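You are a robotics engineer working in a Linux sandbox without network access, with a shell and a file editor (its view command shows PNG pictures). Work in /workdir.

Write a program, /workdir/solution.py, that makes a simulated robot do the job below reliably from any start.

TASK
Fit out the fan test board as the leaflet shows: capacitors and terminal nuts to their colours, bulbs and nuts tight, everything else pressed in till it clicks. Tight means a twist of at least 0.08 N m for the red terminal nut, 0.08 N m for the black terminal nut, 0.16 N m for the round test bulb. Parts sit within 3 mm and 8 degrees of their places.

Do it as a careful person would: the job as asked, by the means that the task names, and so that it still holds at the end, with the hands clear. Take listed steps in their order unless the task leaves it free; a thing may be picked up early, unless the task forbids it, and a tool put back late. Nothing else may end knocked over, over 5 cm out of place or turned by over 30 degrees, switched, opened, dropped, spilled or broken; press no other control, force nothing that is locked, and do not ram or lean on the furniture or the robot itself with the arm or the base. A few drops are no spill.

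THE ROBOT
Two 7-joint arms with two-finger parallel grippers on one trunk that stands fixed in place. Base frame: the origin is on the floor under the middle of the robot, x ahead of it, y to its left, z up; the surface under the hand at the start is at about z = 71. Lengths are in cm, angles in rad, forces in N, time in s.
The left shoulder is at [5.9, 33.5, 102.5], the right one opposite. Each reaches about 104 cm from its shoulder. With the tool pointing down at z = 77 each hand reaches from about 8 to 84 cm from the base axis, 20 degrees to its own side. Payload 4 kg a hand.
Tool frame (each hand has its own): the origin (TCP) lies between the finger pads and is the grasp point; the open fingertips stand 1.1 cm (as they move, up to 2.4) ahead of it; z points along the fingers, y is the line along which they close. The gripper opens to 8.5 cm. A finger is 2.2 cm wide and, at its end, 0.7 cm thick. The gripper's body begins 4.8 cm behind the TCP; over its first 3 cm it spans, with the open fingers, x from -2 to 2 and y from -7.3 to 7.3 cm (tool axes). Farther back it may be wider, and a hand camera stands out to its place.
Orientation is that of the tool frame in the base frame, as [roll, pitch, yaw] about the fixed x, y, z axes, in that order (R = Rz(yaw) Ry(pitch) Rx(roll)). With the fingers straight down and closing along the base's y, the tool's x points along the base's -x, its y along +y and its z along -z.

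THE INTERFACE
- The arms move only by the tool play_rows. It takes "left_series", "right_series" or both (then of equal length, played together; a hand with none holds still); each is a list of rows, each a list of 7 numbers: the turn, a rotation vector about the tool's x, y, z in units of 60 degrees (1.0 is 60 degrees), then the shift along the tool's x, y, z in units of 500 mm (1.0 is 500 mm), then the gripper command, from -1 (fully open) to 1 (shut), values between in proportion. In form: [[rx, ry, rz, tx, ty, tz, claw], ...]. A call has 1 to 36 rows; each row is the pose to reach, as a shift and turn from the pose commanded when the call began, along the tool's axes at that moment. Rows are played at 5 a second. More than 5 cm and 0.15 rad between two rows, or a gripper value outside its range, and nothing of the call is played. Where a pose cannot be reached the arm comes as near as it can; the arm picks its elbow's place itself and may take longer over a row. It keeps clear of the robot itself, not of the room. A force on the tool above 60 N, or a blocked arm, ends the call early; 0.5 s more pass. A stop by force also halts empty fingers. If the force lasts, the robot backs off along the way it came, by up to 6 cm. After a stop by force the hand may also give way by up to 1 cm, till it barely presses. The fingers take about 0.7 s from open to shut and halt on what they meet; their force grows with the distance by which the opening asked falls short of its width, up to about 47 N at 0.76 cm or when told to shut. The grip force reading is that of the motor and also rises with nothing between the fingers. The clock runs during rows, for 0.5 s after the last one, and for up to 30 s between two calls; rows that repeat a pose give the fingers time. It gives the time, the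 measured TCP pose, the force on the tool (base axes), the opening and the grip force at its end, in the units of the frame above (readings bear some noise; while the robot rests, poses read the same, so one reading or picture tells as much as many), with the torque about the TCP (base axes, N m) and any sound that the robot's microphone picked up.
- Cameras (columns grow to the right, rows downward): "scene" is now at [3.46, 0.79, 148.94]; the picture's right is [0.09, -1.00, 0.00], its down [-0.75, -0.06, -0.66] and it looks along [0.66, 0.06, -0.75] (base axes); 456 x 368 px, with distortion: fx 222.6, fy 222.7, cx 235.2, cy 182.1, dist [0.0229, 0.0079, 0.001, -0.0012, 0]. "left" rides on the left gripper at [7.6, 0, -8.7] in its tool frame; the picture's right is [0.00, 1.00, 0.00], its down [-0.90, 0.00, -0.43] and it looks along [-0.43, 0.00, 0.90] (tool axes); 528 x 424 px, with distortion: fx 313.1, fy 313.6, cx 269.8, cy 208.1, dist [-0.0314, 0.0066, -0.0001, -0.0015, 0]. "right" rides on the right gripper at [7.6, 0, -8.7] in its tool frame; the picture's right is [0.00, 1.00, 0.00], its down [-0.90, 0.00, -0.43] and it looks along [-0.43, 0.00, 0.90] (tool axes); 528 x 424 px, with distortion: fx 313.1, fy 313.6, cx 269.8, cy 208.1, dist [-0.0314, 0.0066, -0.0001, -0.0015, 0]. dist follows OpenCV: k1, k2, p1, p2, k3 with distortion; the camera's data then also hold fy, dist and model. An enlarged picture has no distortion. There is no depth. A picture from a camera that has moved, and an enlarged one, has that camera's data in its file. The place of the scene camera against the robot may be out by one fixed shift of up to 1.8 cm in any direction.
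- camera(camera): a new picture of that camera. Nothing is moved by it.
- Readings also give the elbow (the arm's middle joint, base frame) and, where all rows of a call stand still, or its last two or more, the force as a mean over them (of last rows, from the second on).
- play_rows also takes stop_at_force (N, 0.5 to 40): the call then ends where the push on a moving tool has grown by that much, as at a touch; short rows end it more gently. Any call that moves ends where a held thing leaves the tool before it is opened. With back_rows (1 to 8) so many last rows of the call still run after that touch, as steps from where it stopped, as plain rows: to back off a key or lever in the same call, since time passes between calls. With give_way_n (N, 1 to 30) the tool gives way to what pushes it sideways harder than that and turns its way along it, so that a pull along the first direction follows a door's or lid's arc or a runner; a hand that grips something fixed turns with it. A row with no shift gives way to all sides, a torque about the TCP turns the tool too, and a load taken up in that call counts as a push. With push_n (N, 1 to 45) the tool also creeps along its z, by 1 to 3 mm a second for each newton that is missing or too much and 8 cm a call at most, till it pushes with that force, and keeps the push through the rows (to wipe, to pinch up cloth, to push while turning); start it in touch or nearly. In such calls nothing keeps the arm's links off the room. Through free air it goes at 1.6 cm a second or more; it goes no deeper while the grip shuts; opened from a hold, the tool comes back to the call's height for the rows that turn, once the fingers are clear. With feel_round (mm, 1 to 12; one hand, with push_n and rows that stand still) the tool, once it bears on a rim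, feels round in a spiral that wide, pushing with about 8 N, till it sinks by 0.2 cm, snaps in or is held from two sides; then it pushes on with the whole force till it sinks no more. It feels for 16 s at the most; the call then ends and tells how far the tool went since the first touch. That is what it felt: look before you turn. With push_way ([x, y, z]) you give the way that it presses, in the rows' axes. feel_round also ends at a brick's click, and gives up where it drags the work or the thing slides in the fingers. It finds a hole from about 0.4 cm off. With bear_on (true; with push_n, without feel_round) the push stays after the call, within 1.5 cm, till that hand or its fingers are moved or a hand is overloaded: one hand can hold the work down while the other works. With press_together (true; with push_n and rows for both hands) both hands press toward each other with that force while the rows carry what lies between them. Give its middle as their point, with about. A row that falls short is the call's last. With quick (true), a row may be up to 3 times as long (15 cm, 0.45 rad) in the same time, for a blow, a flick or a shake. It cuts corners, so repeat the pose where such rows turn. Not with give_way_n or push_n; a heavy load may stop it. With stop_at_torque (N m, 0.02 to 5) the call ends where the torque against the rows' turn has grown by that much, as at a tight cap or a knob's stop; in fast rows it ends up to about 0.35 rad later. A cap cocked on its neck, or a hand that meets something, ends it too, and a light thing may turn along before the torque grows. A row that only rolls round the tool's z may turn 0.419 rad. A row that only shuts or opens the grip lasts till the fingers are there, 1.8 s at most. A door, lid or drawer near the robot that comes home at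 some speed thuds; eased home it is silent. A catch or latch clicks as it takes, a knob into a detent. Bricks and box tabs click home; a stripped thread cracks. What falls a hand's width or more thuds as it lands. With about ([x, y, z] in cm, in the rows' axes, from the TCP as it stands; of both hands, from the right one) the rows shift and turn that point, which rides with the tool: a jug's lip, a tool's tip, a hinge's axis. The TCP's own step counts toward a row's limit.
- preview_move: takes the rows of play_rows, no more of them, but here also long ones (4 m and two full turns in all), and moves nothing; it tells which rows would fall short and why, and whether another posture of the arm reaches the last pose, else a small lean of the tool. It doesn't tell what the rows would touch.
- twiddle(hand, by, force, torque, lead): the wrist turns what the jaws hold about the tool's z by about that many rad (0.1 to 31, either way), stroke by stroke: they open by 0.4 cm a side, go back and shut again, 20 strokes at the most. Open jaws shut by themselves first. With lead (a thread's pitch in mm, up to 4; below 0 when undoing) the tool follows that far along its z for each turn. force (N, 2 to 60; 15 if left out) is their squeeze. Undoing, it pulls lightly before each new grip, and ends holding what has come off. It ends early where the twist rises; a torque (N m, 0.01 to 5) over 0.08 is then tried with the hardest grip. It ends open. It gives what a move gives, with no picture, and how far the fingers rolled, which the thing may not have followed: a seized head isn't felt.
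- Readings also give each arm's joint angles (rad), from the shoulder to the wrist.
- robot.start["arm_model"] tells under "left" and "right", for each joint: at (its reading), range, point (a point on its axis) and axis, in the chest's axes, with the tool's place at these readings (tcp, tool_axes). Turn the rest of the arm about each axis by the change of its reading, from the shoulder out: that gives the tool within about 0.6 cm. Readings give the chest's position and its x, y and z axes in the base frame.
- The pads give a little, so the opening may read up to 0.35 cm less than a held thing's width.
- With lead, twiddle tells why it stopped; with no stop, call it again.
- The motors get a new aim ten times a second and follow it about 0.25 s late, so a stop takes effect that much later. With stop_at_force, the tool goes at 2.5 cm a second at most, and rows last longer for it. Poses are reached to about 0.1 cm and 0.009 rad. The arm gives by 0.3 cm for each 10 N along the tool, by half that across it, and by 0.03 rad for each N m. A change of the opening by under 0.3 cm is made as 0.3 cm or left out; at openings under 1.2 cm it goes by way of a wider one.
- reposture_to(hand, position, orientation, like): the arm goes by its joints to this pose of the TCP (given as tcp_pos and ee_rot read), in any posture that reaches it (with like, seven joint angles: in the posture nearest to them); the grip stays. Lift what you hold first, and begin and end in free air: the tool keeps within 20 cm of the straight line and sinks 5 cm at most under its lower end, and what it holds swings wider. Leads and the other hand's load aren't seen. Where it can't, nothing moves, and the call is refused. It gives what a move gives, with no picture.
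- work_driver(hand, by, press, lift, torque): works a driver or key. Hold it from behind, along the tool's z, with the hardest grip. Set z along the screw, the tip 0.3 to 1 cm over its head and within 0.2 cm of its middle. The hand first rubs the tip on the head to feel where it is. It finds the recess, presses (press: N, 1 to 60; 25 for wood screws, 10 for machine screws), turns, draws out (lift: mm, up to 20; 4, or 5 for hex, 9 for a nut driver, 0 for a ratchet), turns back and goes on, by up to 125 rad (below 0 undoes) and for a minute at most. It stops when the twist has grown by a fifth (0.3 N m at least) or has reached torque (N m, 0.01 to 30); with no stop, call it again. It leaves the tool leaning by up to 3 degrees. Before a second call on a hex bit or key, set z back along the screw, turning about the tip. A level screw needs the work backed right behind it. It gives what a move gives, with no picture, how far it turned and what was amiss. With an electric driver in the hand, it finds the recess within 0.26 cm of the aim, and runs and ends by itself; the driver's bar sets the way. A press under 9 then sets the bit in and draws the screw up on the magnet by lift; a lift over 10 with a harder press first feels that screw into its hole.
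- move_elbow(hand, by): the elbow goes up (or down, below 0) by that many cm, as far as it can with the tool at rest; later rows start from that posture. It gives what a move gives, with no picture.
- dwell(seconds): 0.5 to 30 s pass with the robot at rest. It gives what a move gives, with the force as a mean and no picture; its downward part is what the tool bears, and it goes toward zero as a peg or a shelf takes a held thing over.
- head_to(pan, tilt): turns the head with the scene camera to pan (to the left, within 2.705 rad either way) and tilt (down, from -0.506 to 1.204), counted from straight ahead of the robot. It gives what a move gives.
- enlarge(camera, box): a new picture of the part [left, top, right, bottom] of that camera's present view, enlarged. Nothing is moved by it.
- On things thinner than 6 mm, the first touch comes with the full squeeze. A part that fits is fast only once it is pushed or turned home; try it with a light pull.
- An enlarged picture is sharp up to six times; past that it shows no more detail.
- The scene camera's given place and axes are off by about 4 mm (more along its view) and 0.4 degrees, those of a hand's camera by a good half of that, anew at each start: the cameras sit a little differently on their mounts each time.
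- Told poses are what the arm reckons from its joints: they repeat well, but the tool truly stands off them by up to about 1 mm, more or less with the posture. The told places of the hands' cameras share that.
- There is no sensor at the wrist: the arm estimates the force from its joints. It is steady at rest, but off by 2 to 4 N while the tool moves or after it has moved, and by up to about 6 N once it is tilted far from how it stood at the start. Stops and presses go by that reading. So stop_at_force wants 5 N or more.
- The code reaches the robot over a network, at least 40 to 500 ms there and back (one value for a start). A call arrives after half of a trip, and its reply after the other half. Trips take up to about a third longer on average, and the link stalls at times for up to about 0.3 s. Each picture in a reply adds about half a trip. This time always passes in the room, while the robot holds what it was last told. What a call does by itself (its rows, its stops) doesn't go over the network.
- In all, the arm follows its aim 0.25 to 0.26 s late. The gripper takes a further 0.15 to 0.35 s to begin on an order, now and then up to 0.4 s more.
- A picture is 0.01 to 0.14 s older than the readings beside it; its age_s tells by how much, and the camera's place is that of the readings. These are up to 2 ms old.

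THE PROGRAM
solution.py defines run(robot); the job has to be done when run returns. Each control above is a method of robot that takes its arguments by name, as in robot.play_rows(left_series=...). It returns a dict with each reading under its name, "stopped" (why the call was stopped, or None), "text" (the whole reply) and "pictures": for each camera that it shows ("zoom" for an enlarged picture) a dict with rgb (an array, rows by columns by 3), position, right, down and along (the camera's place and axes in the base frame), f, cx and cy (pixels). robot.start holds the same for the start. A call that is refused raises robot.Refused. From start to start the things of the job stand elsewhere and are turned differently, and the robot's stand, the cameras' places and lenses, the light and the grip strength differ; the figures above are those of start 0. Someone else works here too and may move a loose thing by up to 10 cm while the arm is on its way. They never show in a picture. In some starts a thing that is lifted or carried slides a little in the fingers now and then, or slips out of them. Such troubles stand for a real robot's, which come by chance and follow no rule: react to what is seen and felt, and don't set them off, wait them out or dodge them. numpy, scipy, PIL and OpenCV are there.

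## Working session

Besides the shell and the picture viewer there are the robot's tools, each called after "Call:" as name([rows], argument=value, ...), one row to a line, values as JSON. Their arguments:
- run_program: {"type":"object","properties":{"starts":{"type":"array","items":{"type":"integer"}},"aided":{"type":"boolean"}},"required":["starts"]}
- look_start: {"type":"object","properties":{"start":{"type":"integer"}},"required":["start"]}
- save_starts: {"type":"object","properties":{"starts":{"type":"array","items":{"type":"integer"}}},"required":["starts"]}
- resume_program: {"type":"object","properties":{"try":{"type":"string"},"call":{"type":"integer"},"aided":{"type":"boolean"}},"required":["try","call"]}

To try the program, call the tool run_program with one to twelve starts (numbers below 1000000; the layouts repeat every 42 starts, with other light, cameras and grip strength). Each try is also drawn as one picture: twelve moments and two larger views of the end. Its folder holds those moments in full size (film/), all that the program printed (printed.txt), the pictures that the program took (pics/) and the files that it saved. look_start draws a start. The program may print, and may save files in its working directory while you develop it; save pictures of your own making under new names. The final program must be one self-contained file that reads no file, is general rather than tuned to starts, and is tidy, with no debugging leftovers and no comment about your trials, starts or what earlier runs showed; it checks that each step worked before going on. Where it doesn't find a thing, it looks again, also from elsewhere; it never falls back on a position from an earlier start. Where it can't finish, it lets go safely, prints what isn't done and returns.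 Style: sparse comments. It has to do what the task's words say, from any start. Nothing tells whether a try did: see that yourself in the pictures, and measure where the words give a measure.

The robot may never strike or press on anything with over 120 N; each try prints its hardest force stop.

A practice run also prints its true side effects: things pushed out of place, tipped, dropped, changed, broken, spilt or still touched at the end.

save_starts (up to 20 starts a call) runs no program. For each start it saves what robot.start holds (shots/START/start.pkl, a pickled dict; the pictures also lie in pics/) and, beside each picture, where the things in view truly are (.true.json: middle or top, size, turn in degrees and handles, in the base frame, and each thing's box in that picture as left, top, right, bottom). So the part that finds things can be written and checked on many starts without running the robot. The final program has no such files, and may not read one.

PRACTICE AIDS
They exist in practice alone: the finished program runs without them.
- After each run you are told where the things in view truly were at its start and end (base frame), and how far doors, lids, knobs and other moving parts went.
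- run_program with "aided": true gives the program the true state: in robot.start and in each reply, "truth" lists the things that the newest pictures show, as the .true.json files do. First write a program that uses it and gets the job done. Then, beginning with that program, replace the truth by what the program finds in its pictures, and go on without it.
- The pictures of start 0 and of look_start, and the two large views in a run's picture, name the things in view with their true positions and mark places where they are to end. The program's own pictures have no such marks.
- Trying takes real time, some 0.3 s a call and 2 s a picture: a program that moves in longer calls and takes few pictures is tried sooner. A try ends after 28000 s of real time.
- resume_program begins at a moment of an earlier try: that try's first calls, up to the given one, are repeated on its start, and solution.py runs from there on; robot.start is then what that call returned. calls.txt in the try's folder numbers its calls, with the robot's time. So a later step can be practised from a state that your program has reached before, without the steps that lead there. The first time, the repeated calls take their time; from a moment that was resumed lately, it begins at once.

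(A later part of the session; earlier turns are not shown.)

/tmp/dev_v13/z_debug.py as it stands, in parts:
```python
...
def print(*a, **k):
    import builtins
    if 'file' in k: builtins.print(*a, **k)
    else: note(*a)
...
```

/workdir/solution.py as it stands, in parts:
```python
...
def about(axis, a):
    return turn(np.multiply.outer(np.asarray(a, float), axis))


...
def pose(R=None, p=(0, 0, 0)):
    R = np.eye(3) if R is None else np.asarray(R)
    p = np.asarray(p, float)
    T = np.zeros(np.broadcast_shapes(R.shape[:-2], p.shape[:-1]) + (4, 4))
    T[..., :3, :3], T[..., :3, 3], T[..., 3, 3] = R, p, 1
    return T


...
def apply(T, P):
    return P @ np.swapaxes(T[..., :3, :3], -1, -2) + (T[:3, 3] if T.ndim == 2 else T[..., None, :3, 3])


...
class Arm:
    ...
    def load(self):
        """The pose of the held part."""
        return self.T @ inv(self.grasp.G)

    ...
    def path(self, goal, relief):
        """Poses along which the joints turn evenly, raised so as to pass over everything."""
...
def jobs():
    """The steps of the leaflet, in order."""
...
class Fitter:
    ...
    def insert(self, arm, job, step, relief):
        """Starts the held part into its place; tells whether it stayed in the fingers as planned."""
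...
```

View /workdir/tmp/ends043.png

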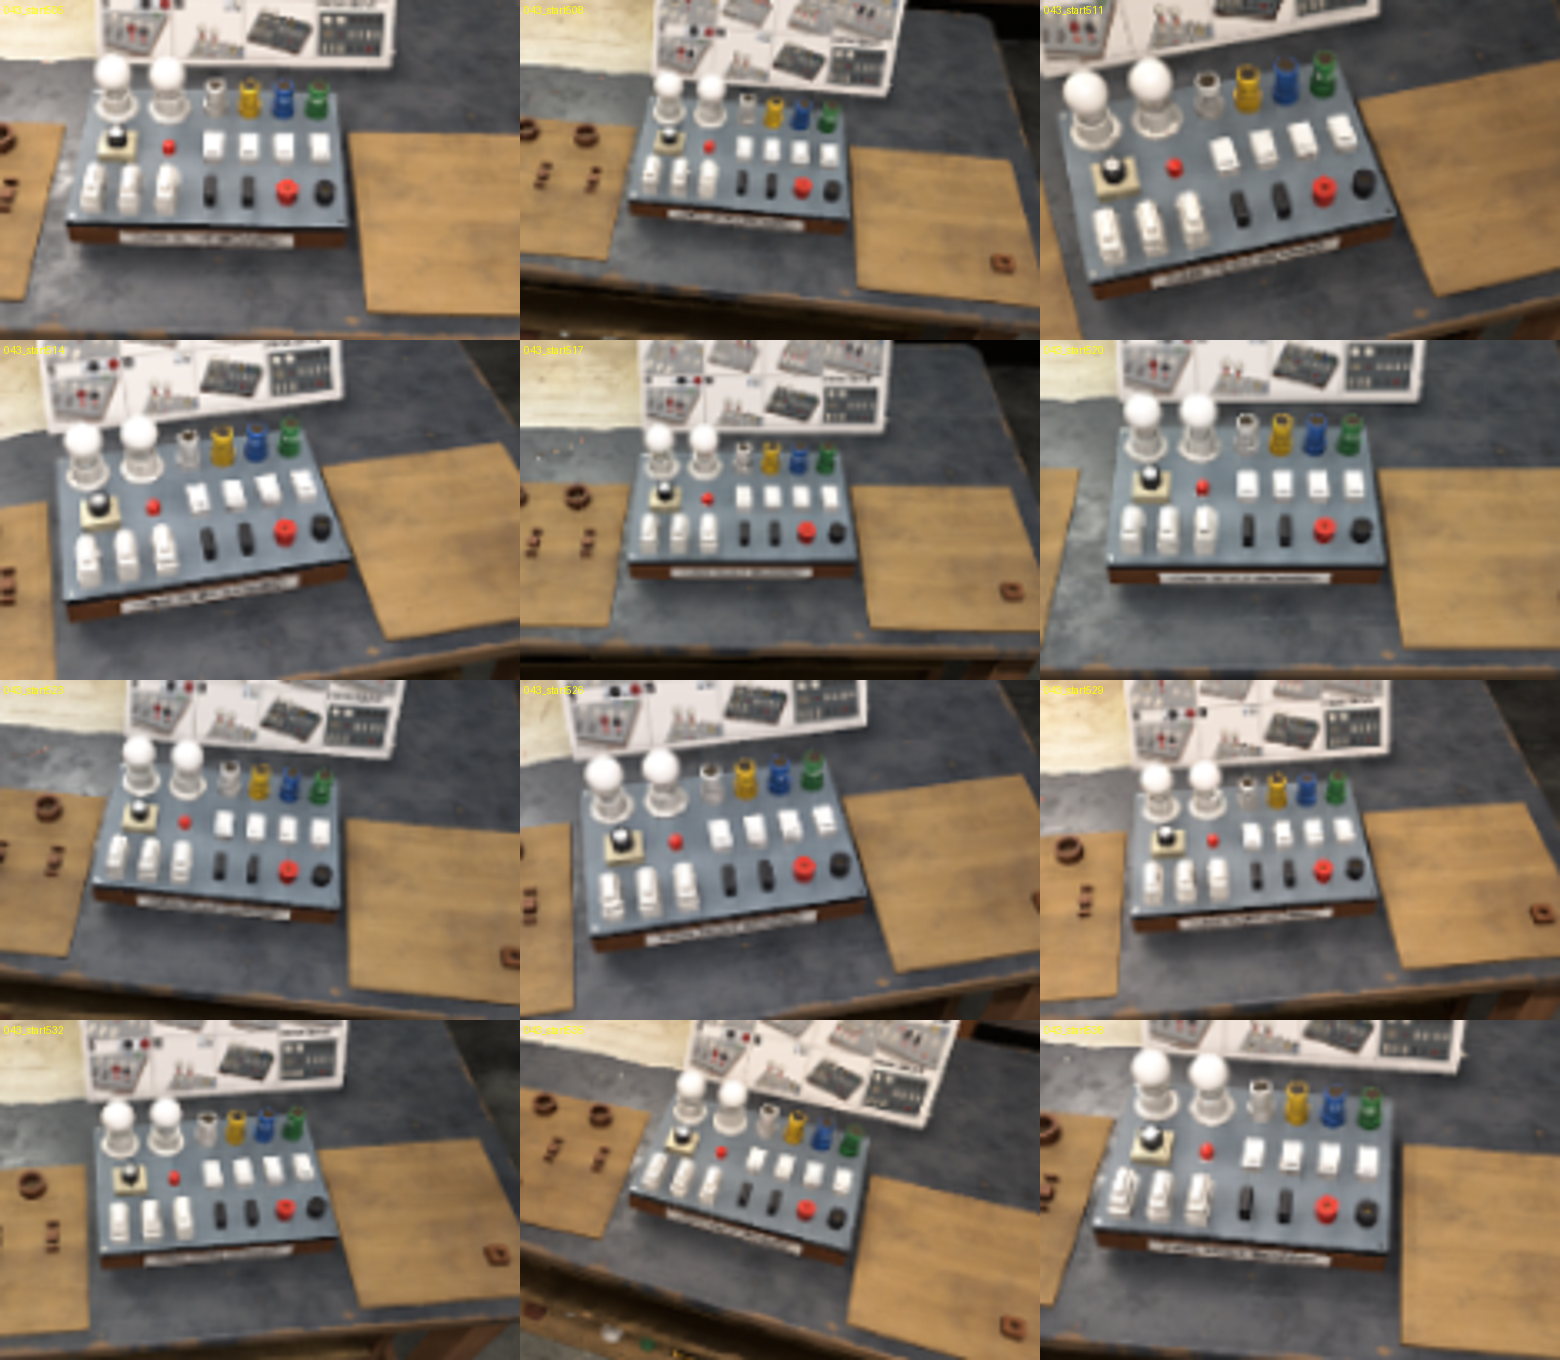

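View /workdir/tmp/searches043.png

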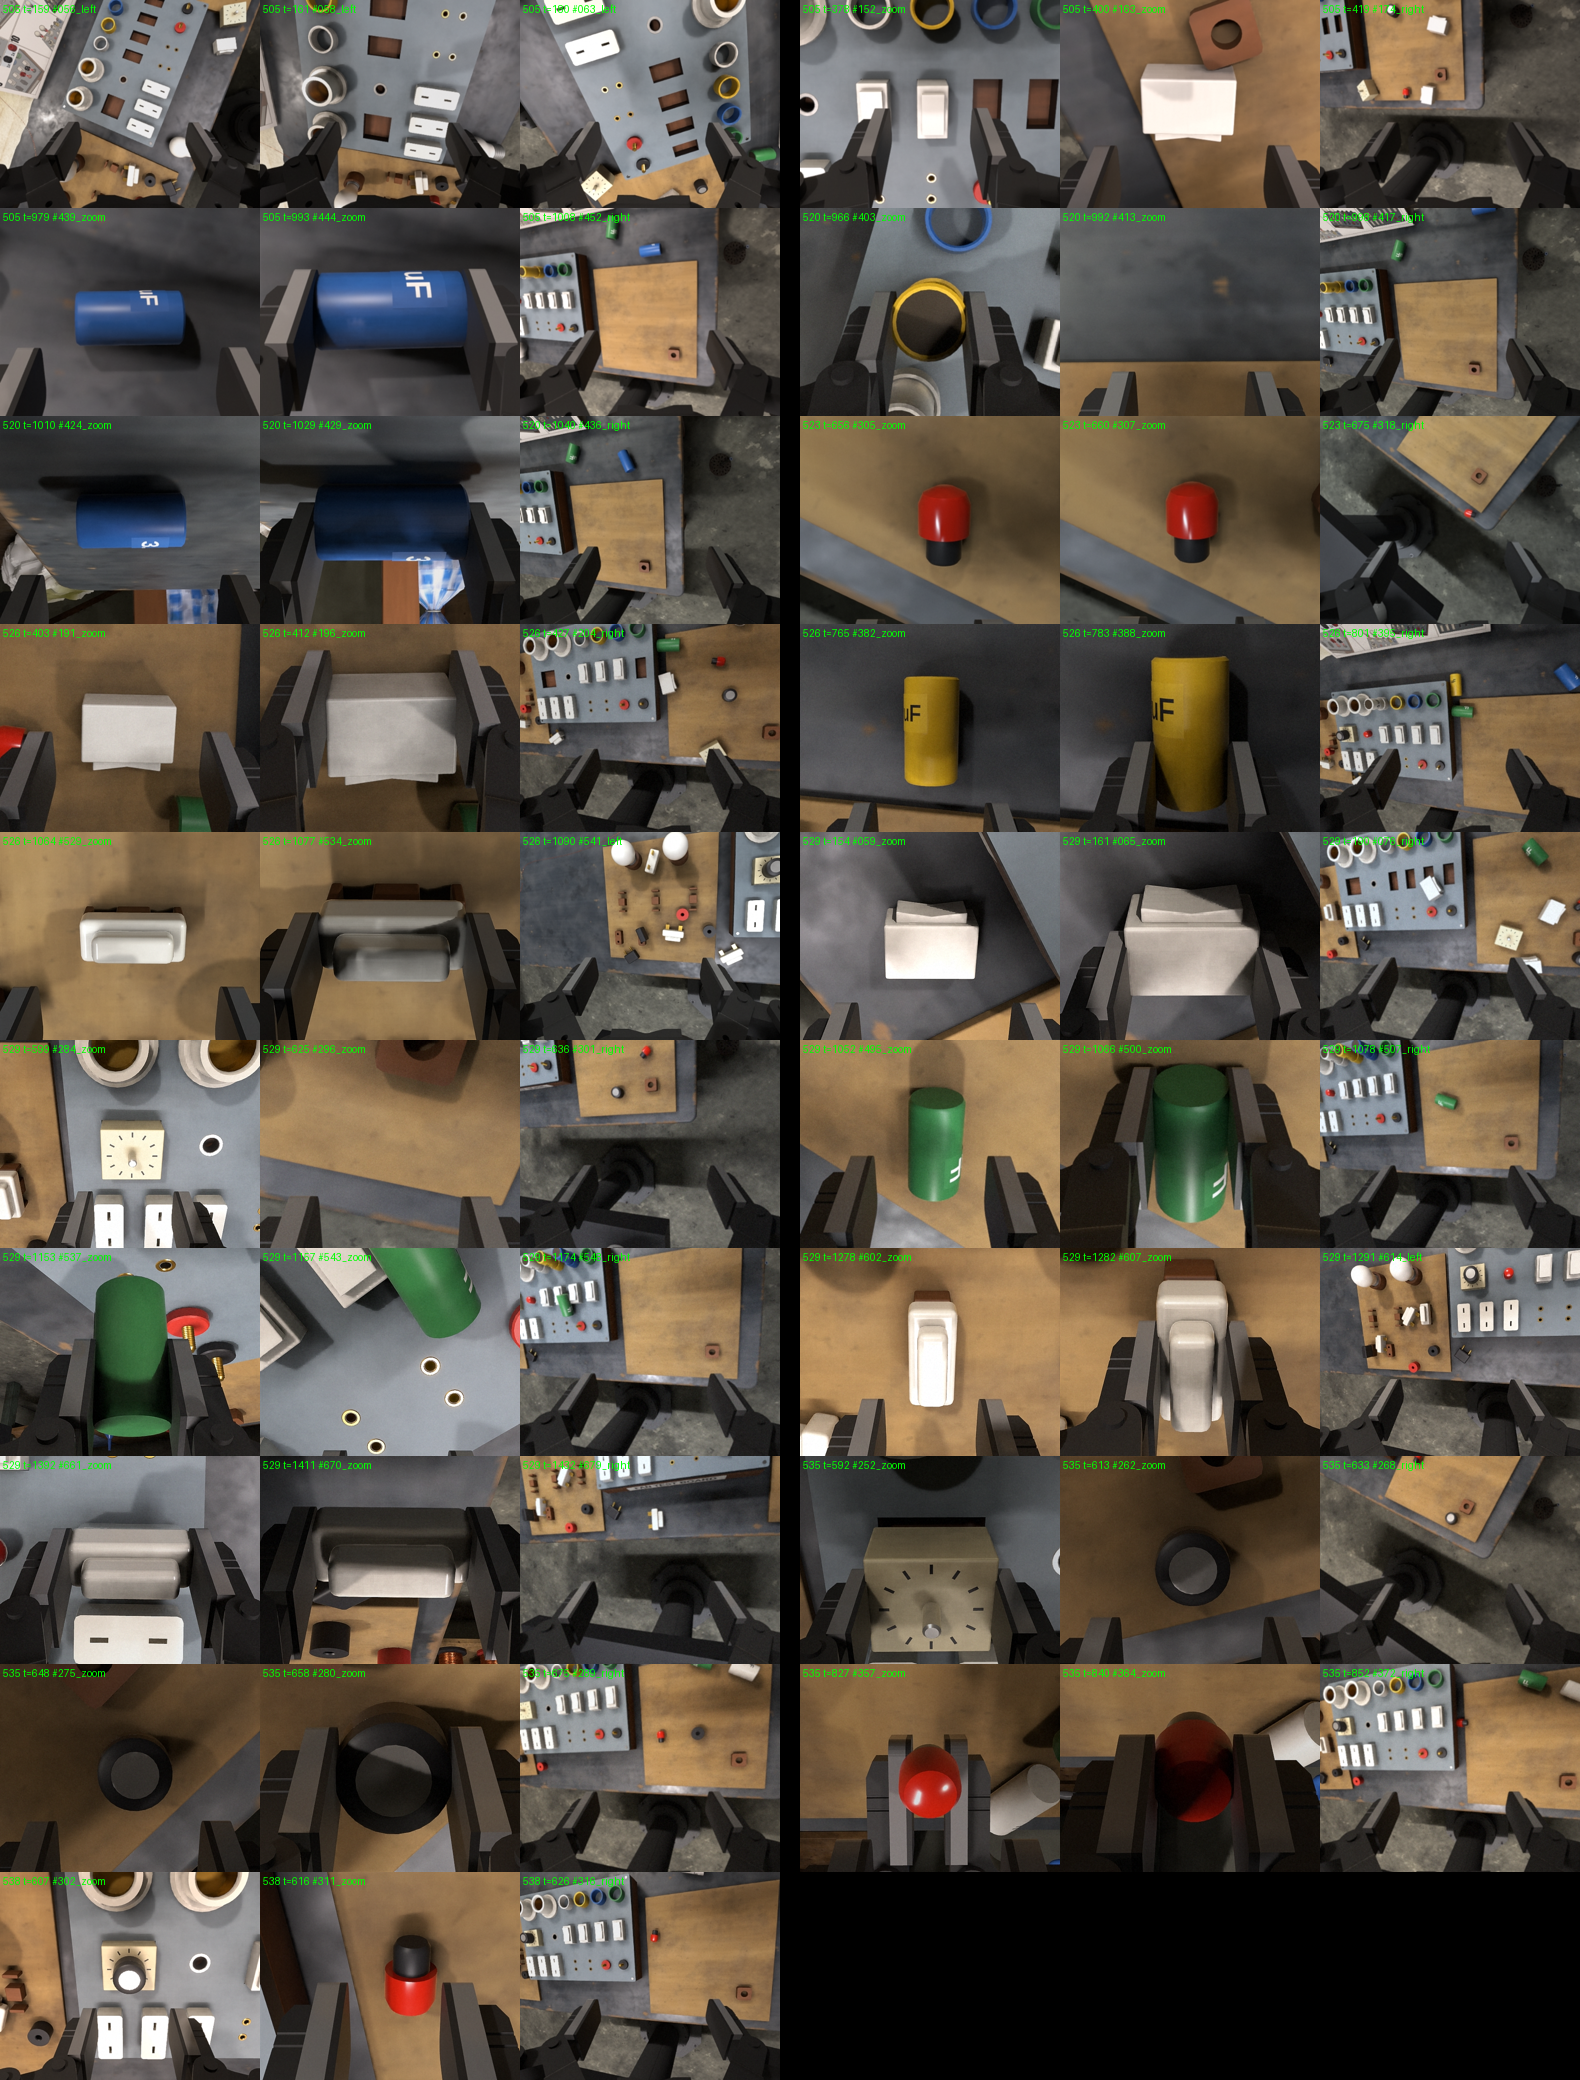

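```bash
cd /workdir && cat tmp/order.py; cat tmp/searches.py; ls tries 2>/dev/null | tail -15; ls
```

```text
import sys, glob, json, os, numpy as np
sys.path.insert(0, '/workdir')
import solution as S
from PIL import Image
RUN = sys.argv[1]; B = eval(sys.argv[2])
J = S.jobs()
for s, (x, y, a) in B.items():
    r = f'/workdir/runs/{RUN}_start{s}'
    board = S.pose(S.about(S.EZ, a * S.DEG), (x, y, 75.5))
    spots = np.array([S.apply(board @ j.seat, j.depth * S.EZ) for j in J])
    t = {int(l.split()[0]): float(l.split()[1]) for l in open(r + '/calls.txt') if l.split()[0].isdigit()}
    seq, plain = [], []
    for f in sorted(glob.glob(r + '/pics/*.json'), key=lambda f: int(os.path.basename(f).split('_')[0])):
        n = int(os.path.basename(f).split('_')[0]); d = json.load(open(f))
        if 'zoom' not in f:
            if n > 60: plain.append(n)
            continue
        w, h = Image.open(f[:-4] + 'png').size
        ray = np.array(d['along']) + np.array(d['right']) * (w / 2 - d['cx']) / d['f'] + np.array(d['down']) * (h / 2 - d['cy']) / d['f']
        ray /= np.linalg.norm(ray); v = spots - d['position']
        off = np.linalg.norm(np.cross(v, ray), axis=1); k = int(off.argmin())
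        if off[k] < 0.9 and v[k] @ ray < 24: seq.append((k, n))
    order = [k for i, (k, n) in enumerate(seq) if i == 0 or seq[i - 1][0] != k]
    looks = [round(t.get(n, -1)) for i, n in enumerate(plain) if i == 0 or n - plain[i - 1] > 8]
    print(s, ' '.join(map(str, order)), '| searches', len(looks))
import sys, glob, os
from PIL import Image, ImageDraw
rows = []
for r in sorted(glob.glob(f'/workdir/runs/{sys.argv[1]}_start*')):
    t = {int(l.split()[0]): float(l.split()[1]) for l in open(r + '/calls.txt') if l.split()[0].isdigit()}
    fs = sorted(glob.glob(r + '/pics/*.png'), key=lambda f: int(os.path.basename(f).split('_')[0]))
    num = lambda f: int(os.path.basename(f).split('_')[0])
    last = -99
    for i, f in enumerate(fs):
        if 'zoom' not in f and num(f) > 60:
            if num(f) - last > 8:
                rows.append((r.split('start')[-1], [(g, t.get(num(g), -1)) for g in (fs[i - 2], fs[i - 1], fs[i + 1])]))
            last = num(f)
W, H = 260, 208
out = Image.new('RGB', (W * 6 + 20, H * ((len(rows) + 1) // 2)))
for k, (s, pics) in enumerate(rows):
    for j, (g, tt) in enumerate(pics):
        im = Image.open(g).convert('RGB').resize((W, H))
        ImageDraw.Draw(im).text((3, 3), f'{s} t={tt:.0f} #{os.path.basename(g)[:-4]}', fill=(0, 255, 0))
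        out.paste(im, ((k % 2) * (3 * W + 20) + j * W, (k // 2) * H))
out.save('/workdir/tmp/a.png'); print(len(rows))
__pycache__
data
dev
pics
runs
shots
solution.py
start0
tmp
```

```bash
cd /workdir && cat > tmp/odd.py <<'EOF'
import sys, glob, json, os, numpy as np
sys.path.insert(0, '/workdir')
import solution as S
from PIL import Image, ImageDraw
J = S.jobs()
print([(i, getattr(j, 'name', None)) for i, j in enumerate(J)])
B = {529:((65.45,-6,0),14,11), 532:((55.5,-11,0),17,1), 538:((60.45,9,0),14,11)}
tiles = []
for s, ((x, y, a), odd, before) in B.items():
    r = f'/workdir/runs/043_start{s}'
    board = S.pose(S.about(S.EZ, a * S.DEG), (x, y, 75.5))
    spots = np.array([S.apply(board @ j.seat, j.depth * S.EZ) for j in J])
    fs = sorted(glob.glob(r + '/pics/*zoom*.json'), key=lambda f: int(os.path.basename(f).split('_')[0]))
    for i, f in enumerate(fs):
        d = json.load(open(f)); w, h = Image.open(f[:-4] + 'png').size
        ray = np.array(d['along']) + np.array(d['right']) * (w / 2 - d['cx']) / d['f'] + np.array(d['down']) * (h / 2 - d['cy']) / d['f']
        ray /= np.linalg.norm(ray); v = spots - d['position']
        off = np.linalg.norm(np.cross(v, ray), axis=1); k = int(off.argmin())
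        if off[k] < 0.9 and v[k] @ ray < 24:
            if k == odd:
                tiles.append([(s, g[:-4] + 'png') for g in fs[i - 2:i + 3]]); break
W, H = 310, 250
out = Image.new('RGB', (5 * W, H * len(tiles)))
for a, row in enumerate(tiles):
    for b, (s, g) in enumerate(row):
        im = Image.open(g).convert('RGB').resize((W, H)); ImageDraw.Draw(im).text((3, 3), f'{s} {os.path.basename(g)}', fill=(0, 255, 0))
        out.paste(im, (b * W, a * H))
out.save('tmp/odd043.png')
EOF
python3 tmp/odd.py; for s in 505 508 511 514 517 520 523 526 529 532 535 538; do echo "== $s: $(wc -c < runs/043_start$s/printed.txt) bytes printed; last: $(tail -1 runs/043_start$s/calls.txt | cut -c1-100)"; done; head -c 600 runs/043_start529/printed.txt; sed -n 60,64p runs/043_start529/calls.txt | cut -c1-200; ls runs/043_start529
```

```text
[(0, None), (1, None), (2, None), (3, None), (4, None), (5, None), (6, None), (7, None), (8, None), (9, None), (10, None), (11, None), (12, None), (13, None), (14, None), (15, None), (16, None), (17, None), (18, None), (19, None)]
== 505: 0 bytes printed; last: 1060 2295.4 s play_rows
== 508: 0 bytes printed; last: 1036 2291.8 s play_rows
== 511: 0 bytes printed; last: 909 1979.3 s play_rows
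== 514: 0 bytes printed; last: 1016 2061.7 s play_rows
== 517: 0 bytes printed; last: 1031 2291.7 s play_rows
== 520: 0 bytes printed; last: 993 2435.5 s play_rows
== 523: 0 bytes printed; last: 956 2027.4 s play_rows
== 526: 0 bytes printed; last: 964 2055.5 s play_rows
== 529: 0 bytes printed; last: 1188 2453.4 s play_rows
== 532: 0 bytes printed; last: 897 2154.3 s play_rows
== 535: 0 bytes printed; last: 1006 2331.3 s play_rows
== 538: 0 bytes printed; last: 911 1883.2 s play_rows
60 154.0 s camera
61 156.7 s play_rows
62 156.8 s camera
63 158.7 s play_rows
64 158.9 s camera
calls.txt
film
film.png
pics
printed.txt
solution.py
```

View /workdir/tmp/odd043.png

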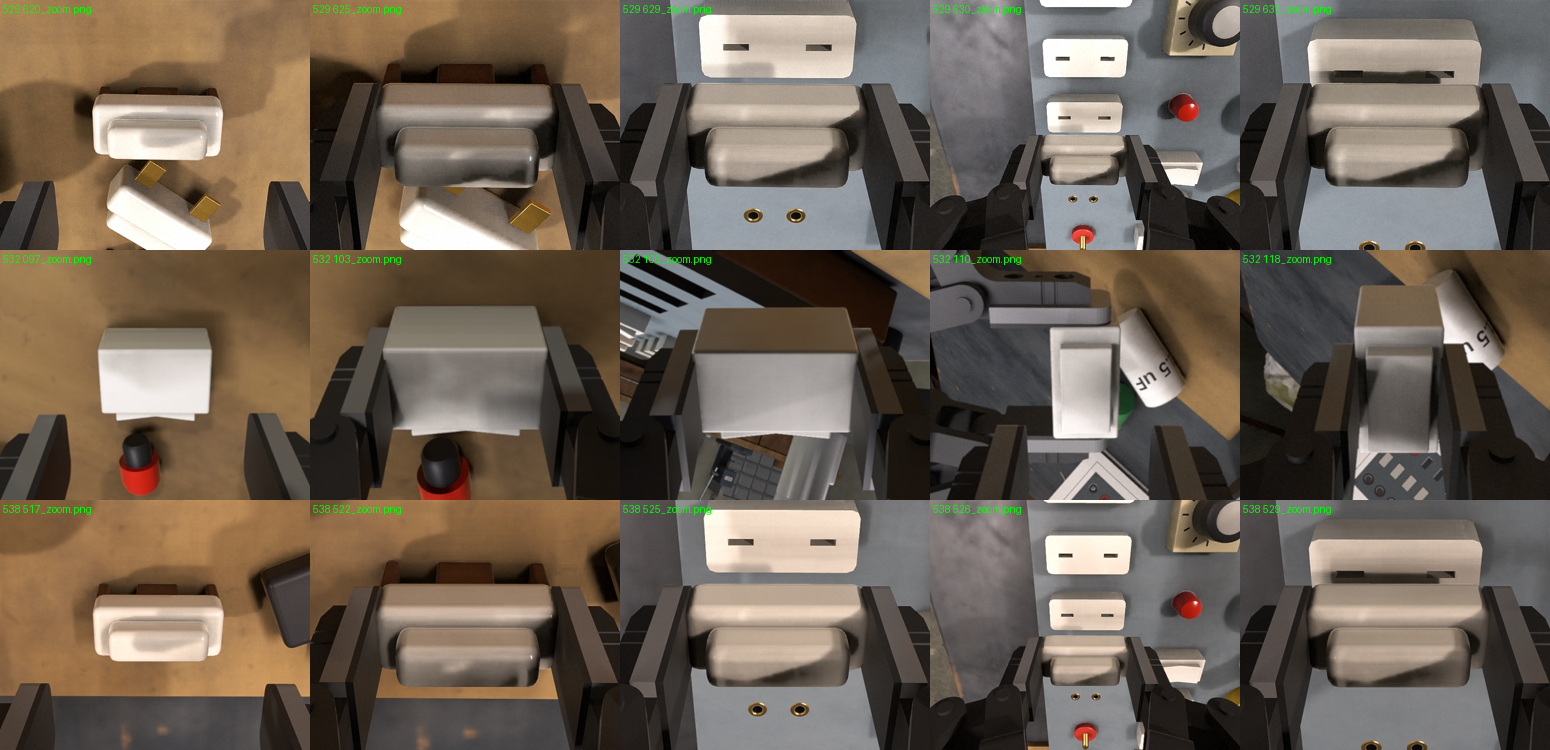

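```bash
cd /workdir && md5sum solution.py runs/043_start*/solution.py | awk '{print $1}' | sort | uniq -c; python3 tmp/lint.py; python3 -m py_compile solution.py && echo compiles; grep -nE "^(import|from) " solution.py; echo "file/truth access:"; grep -nE "open\(|np\.load|imread|imwrite|pickle|truth|\.save\(" solution.py; echo "prints:"; grep -n "print(" solution.py; echo "comments: $(grep -c '#' solution.py) of $(wc -l < solution.py) lines"
```

```text
     13 8bd0182c3ae73c644709b779b601be69
undefined []
compiles
2:import contextlib
3:import functools
4:import itertools
5:import operator
7:import cv2
8:import numpy as np
9:from scipy.spatial import ConvexHull
10:from scipy.spatial.transform import Rotation
file/truth access:
prints:
2588:            print(setback)
2593:                print("Not done:", job, f"({job.trouble})" if job.trouble else "")
comments: 31 of 2597 lines
```

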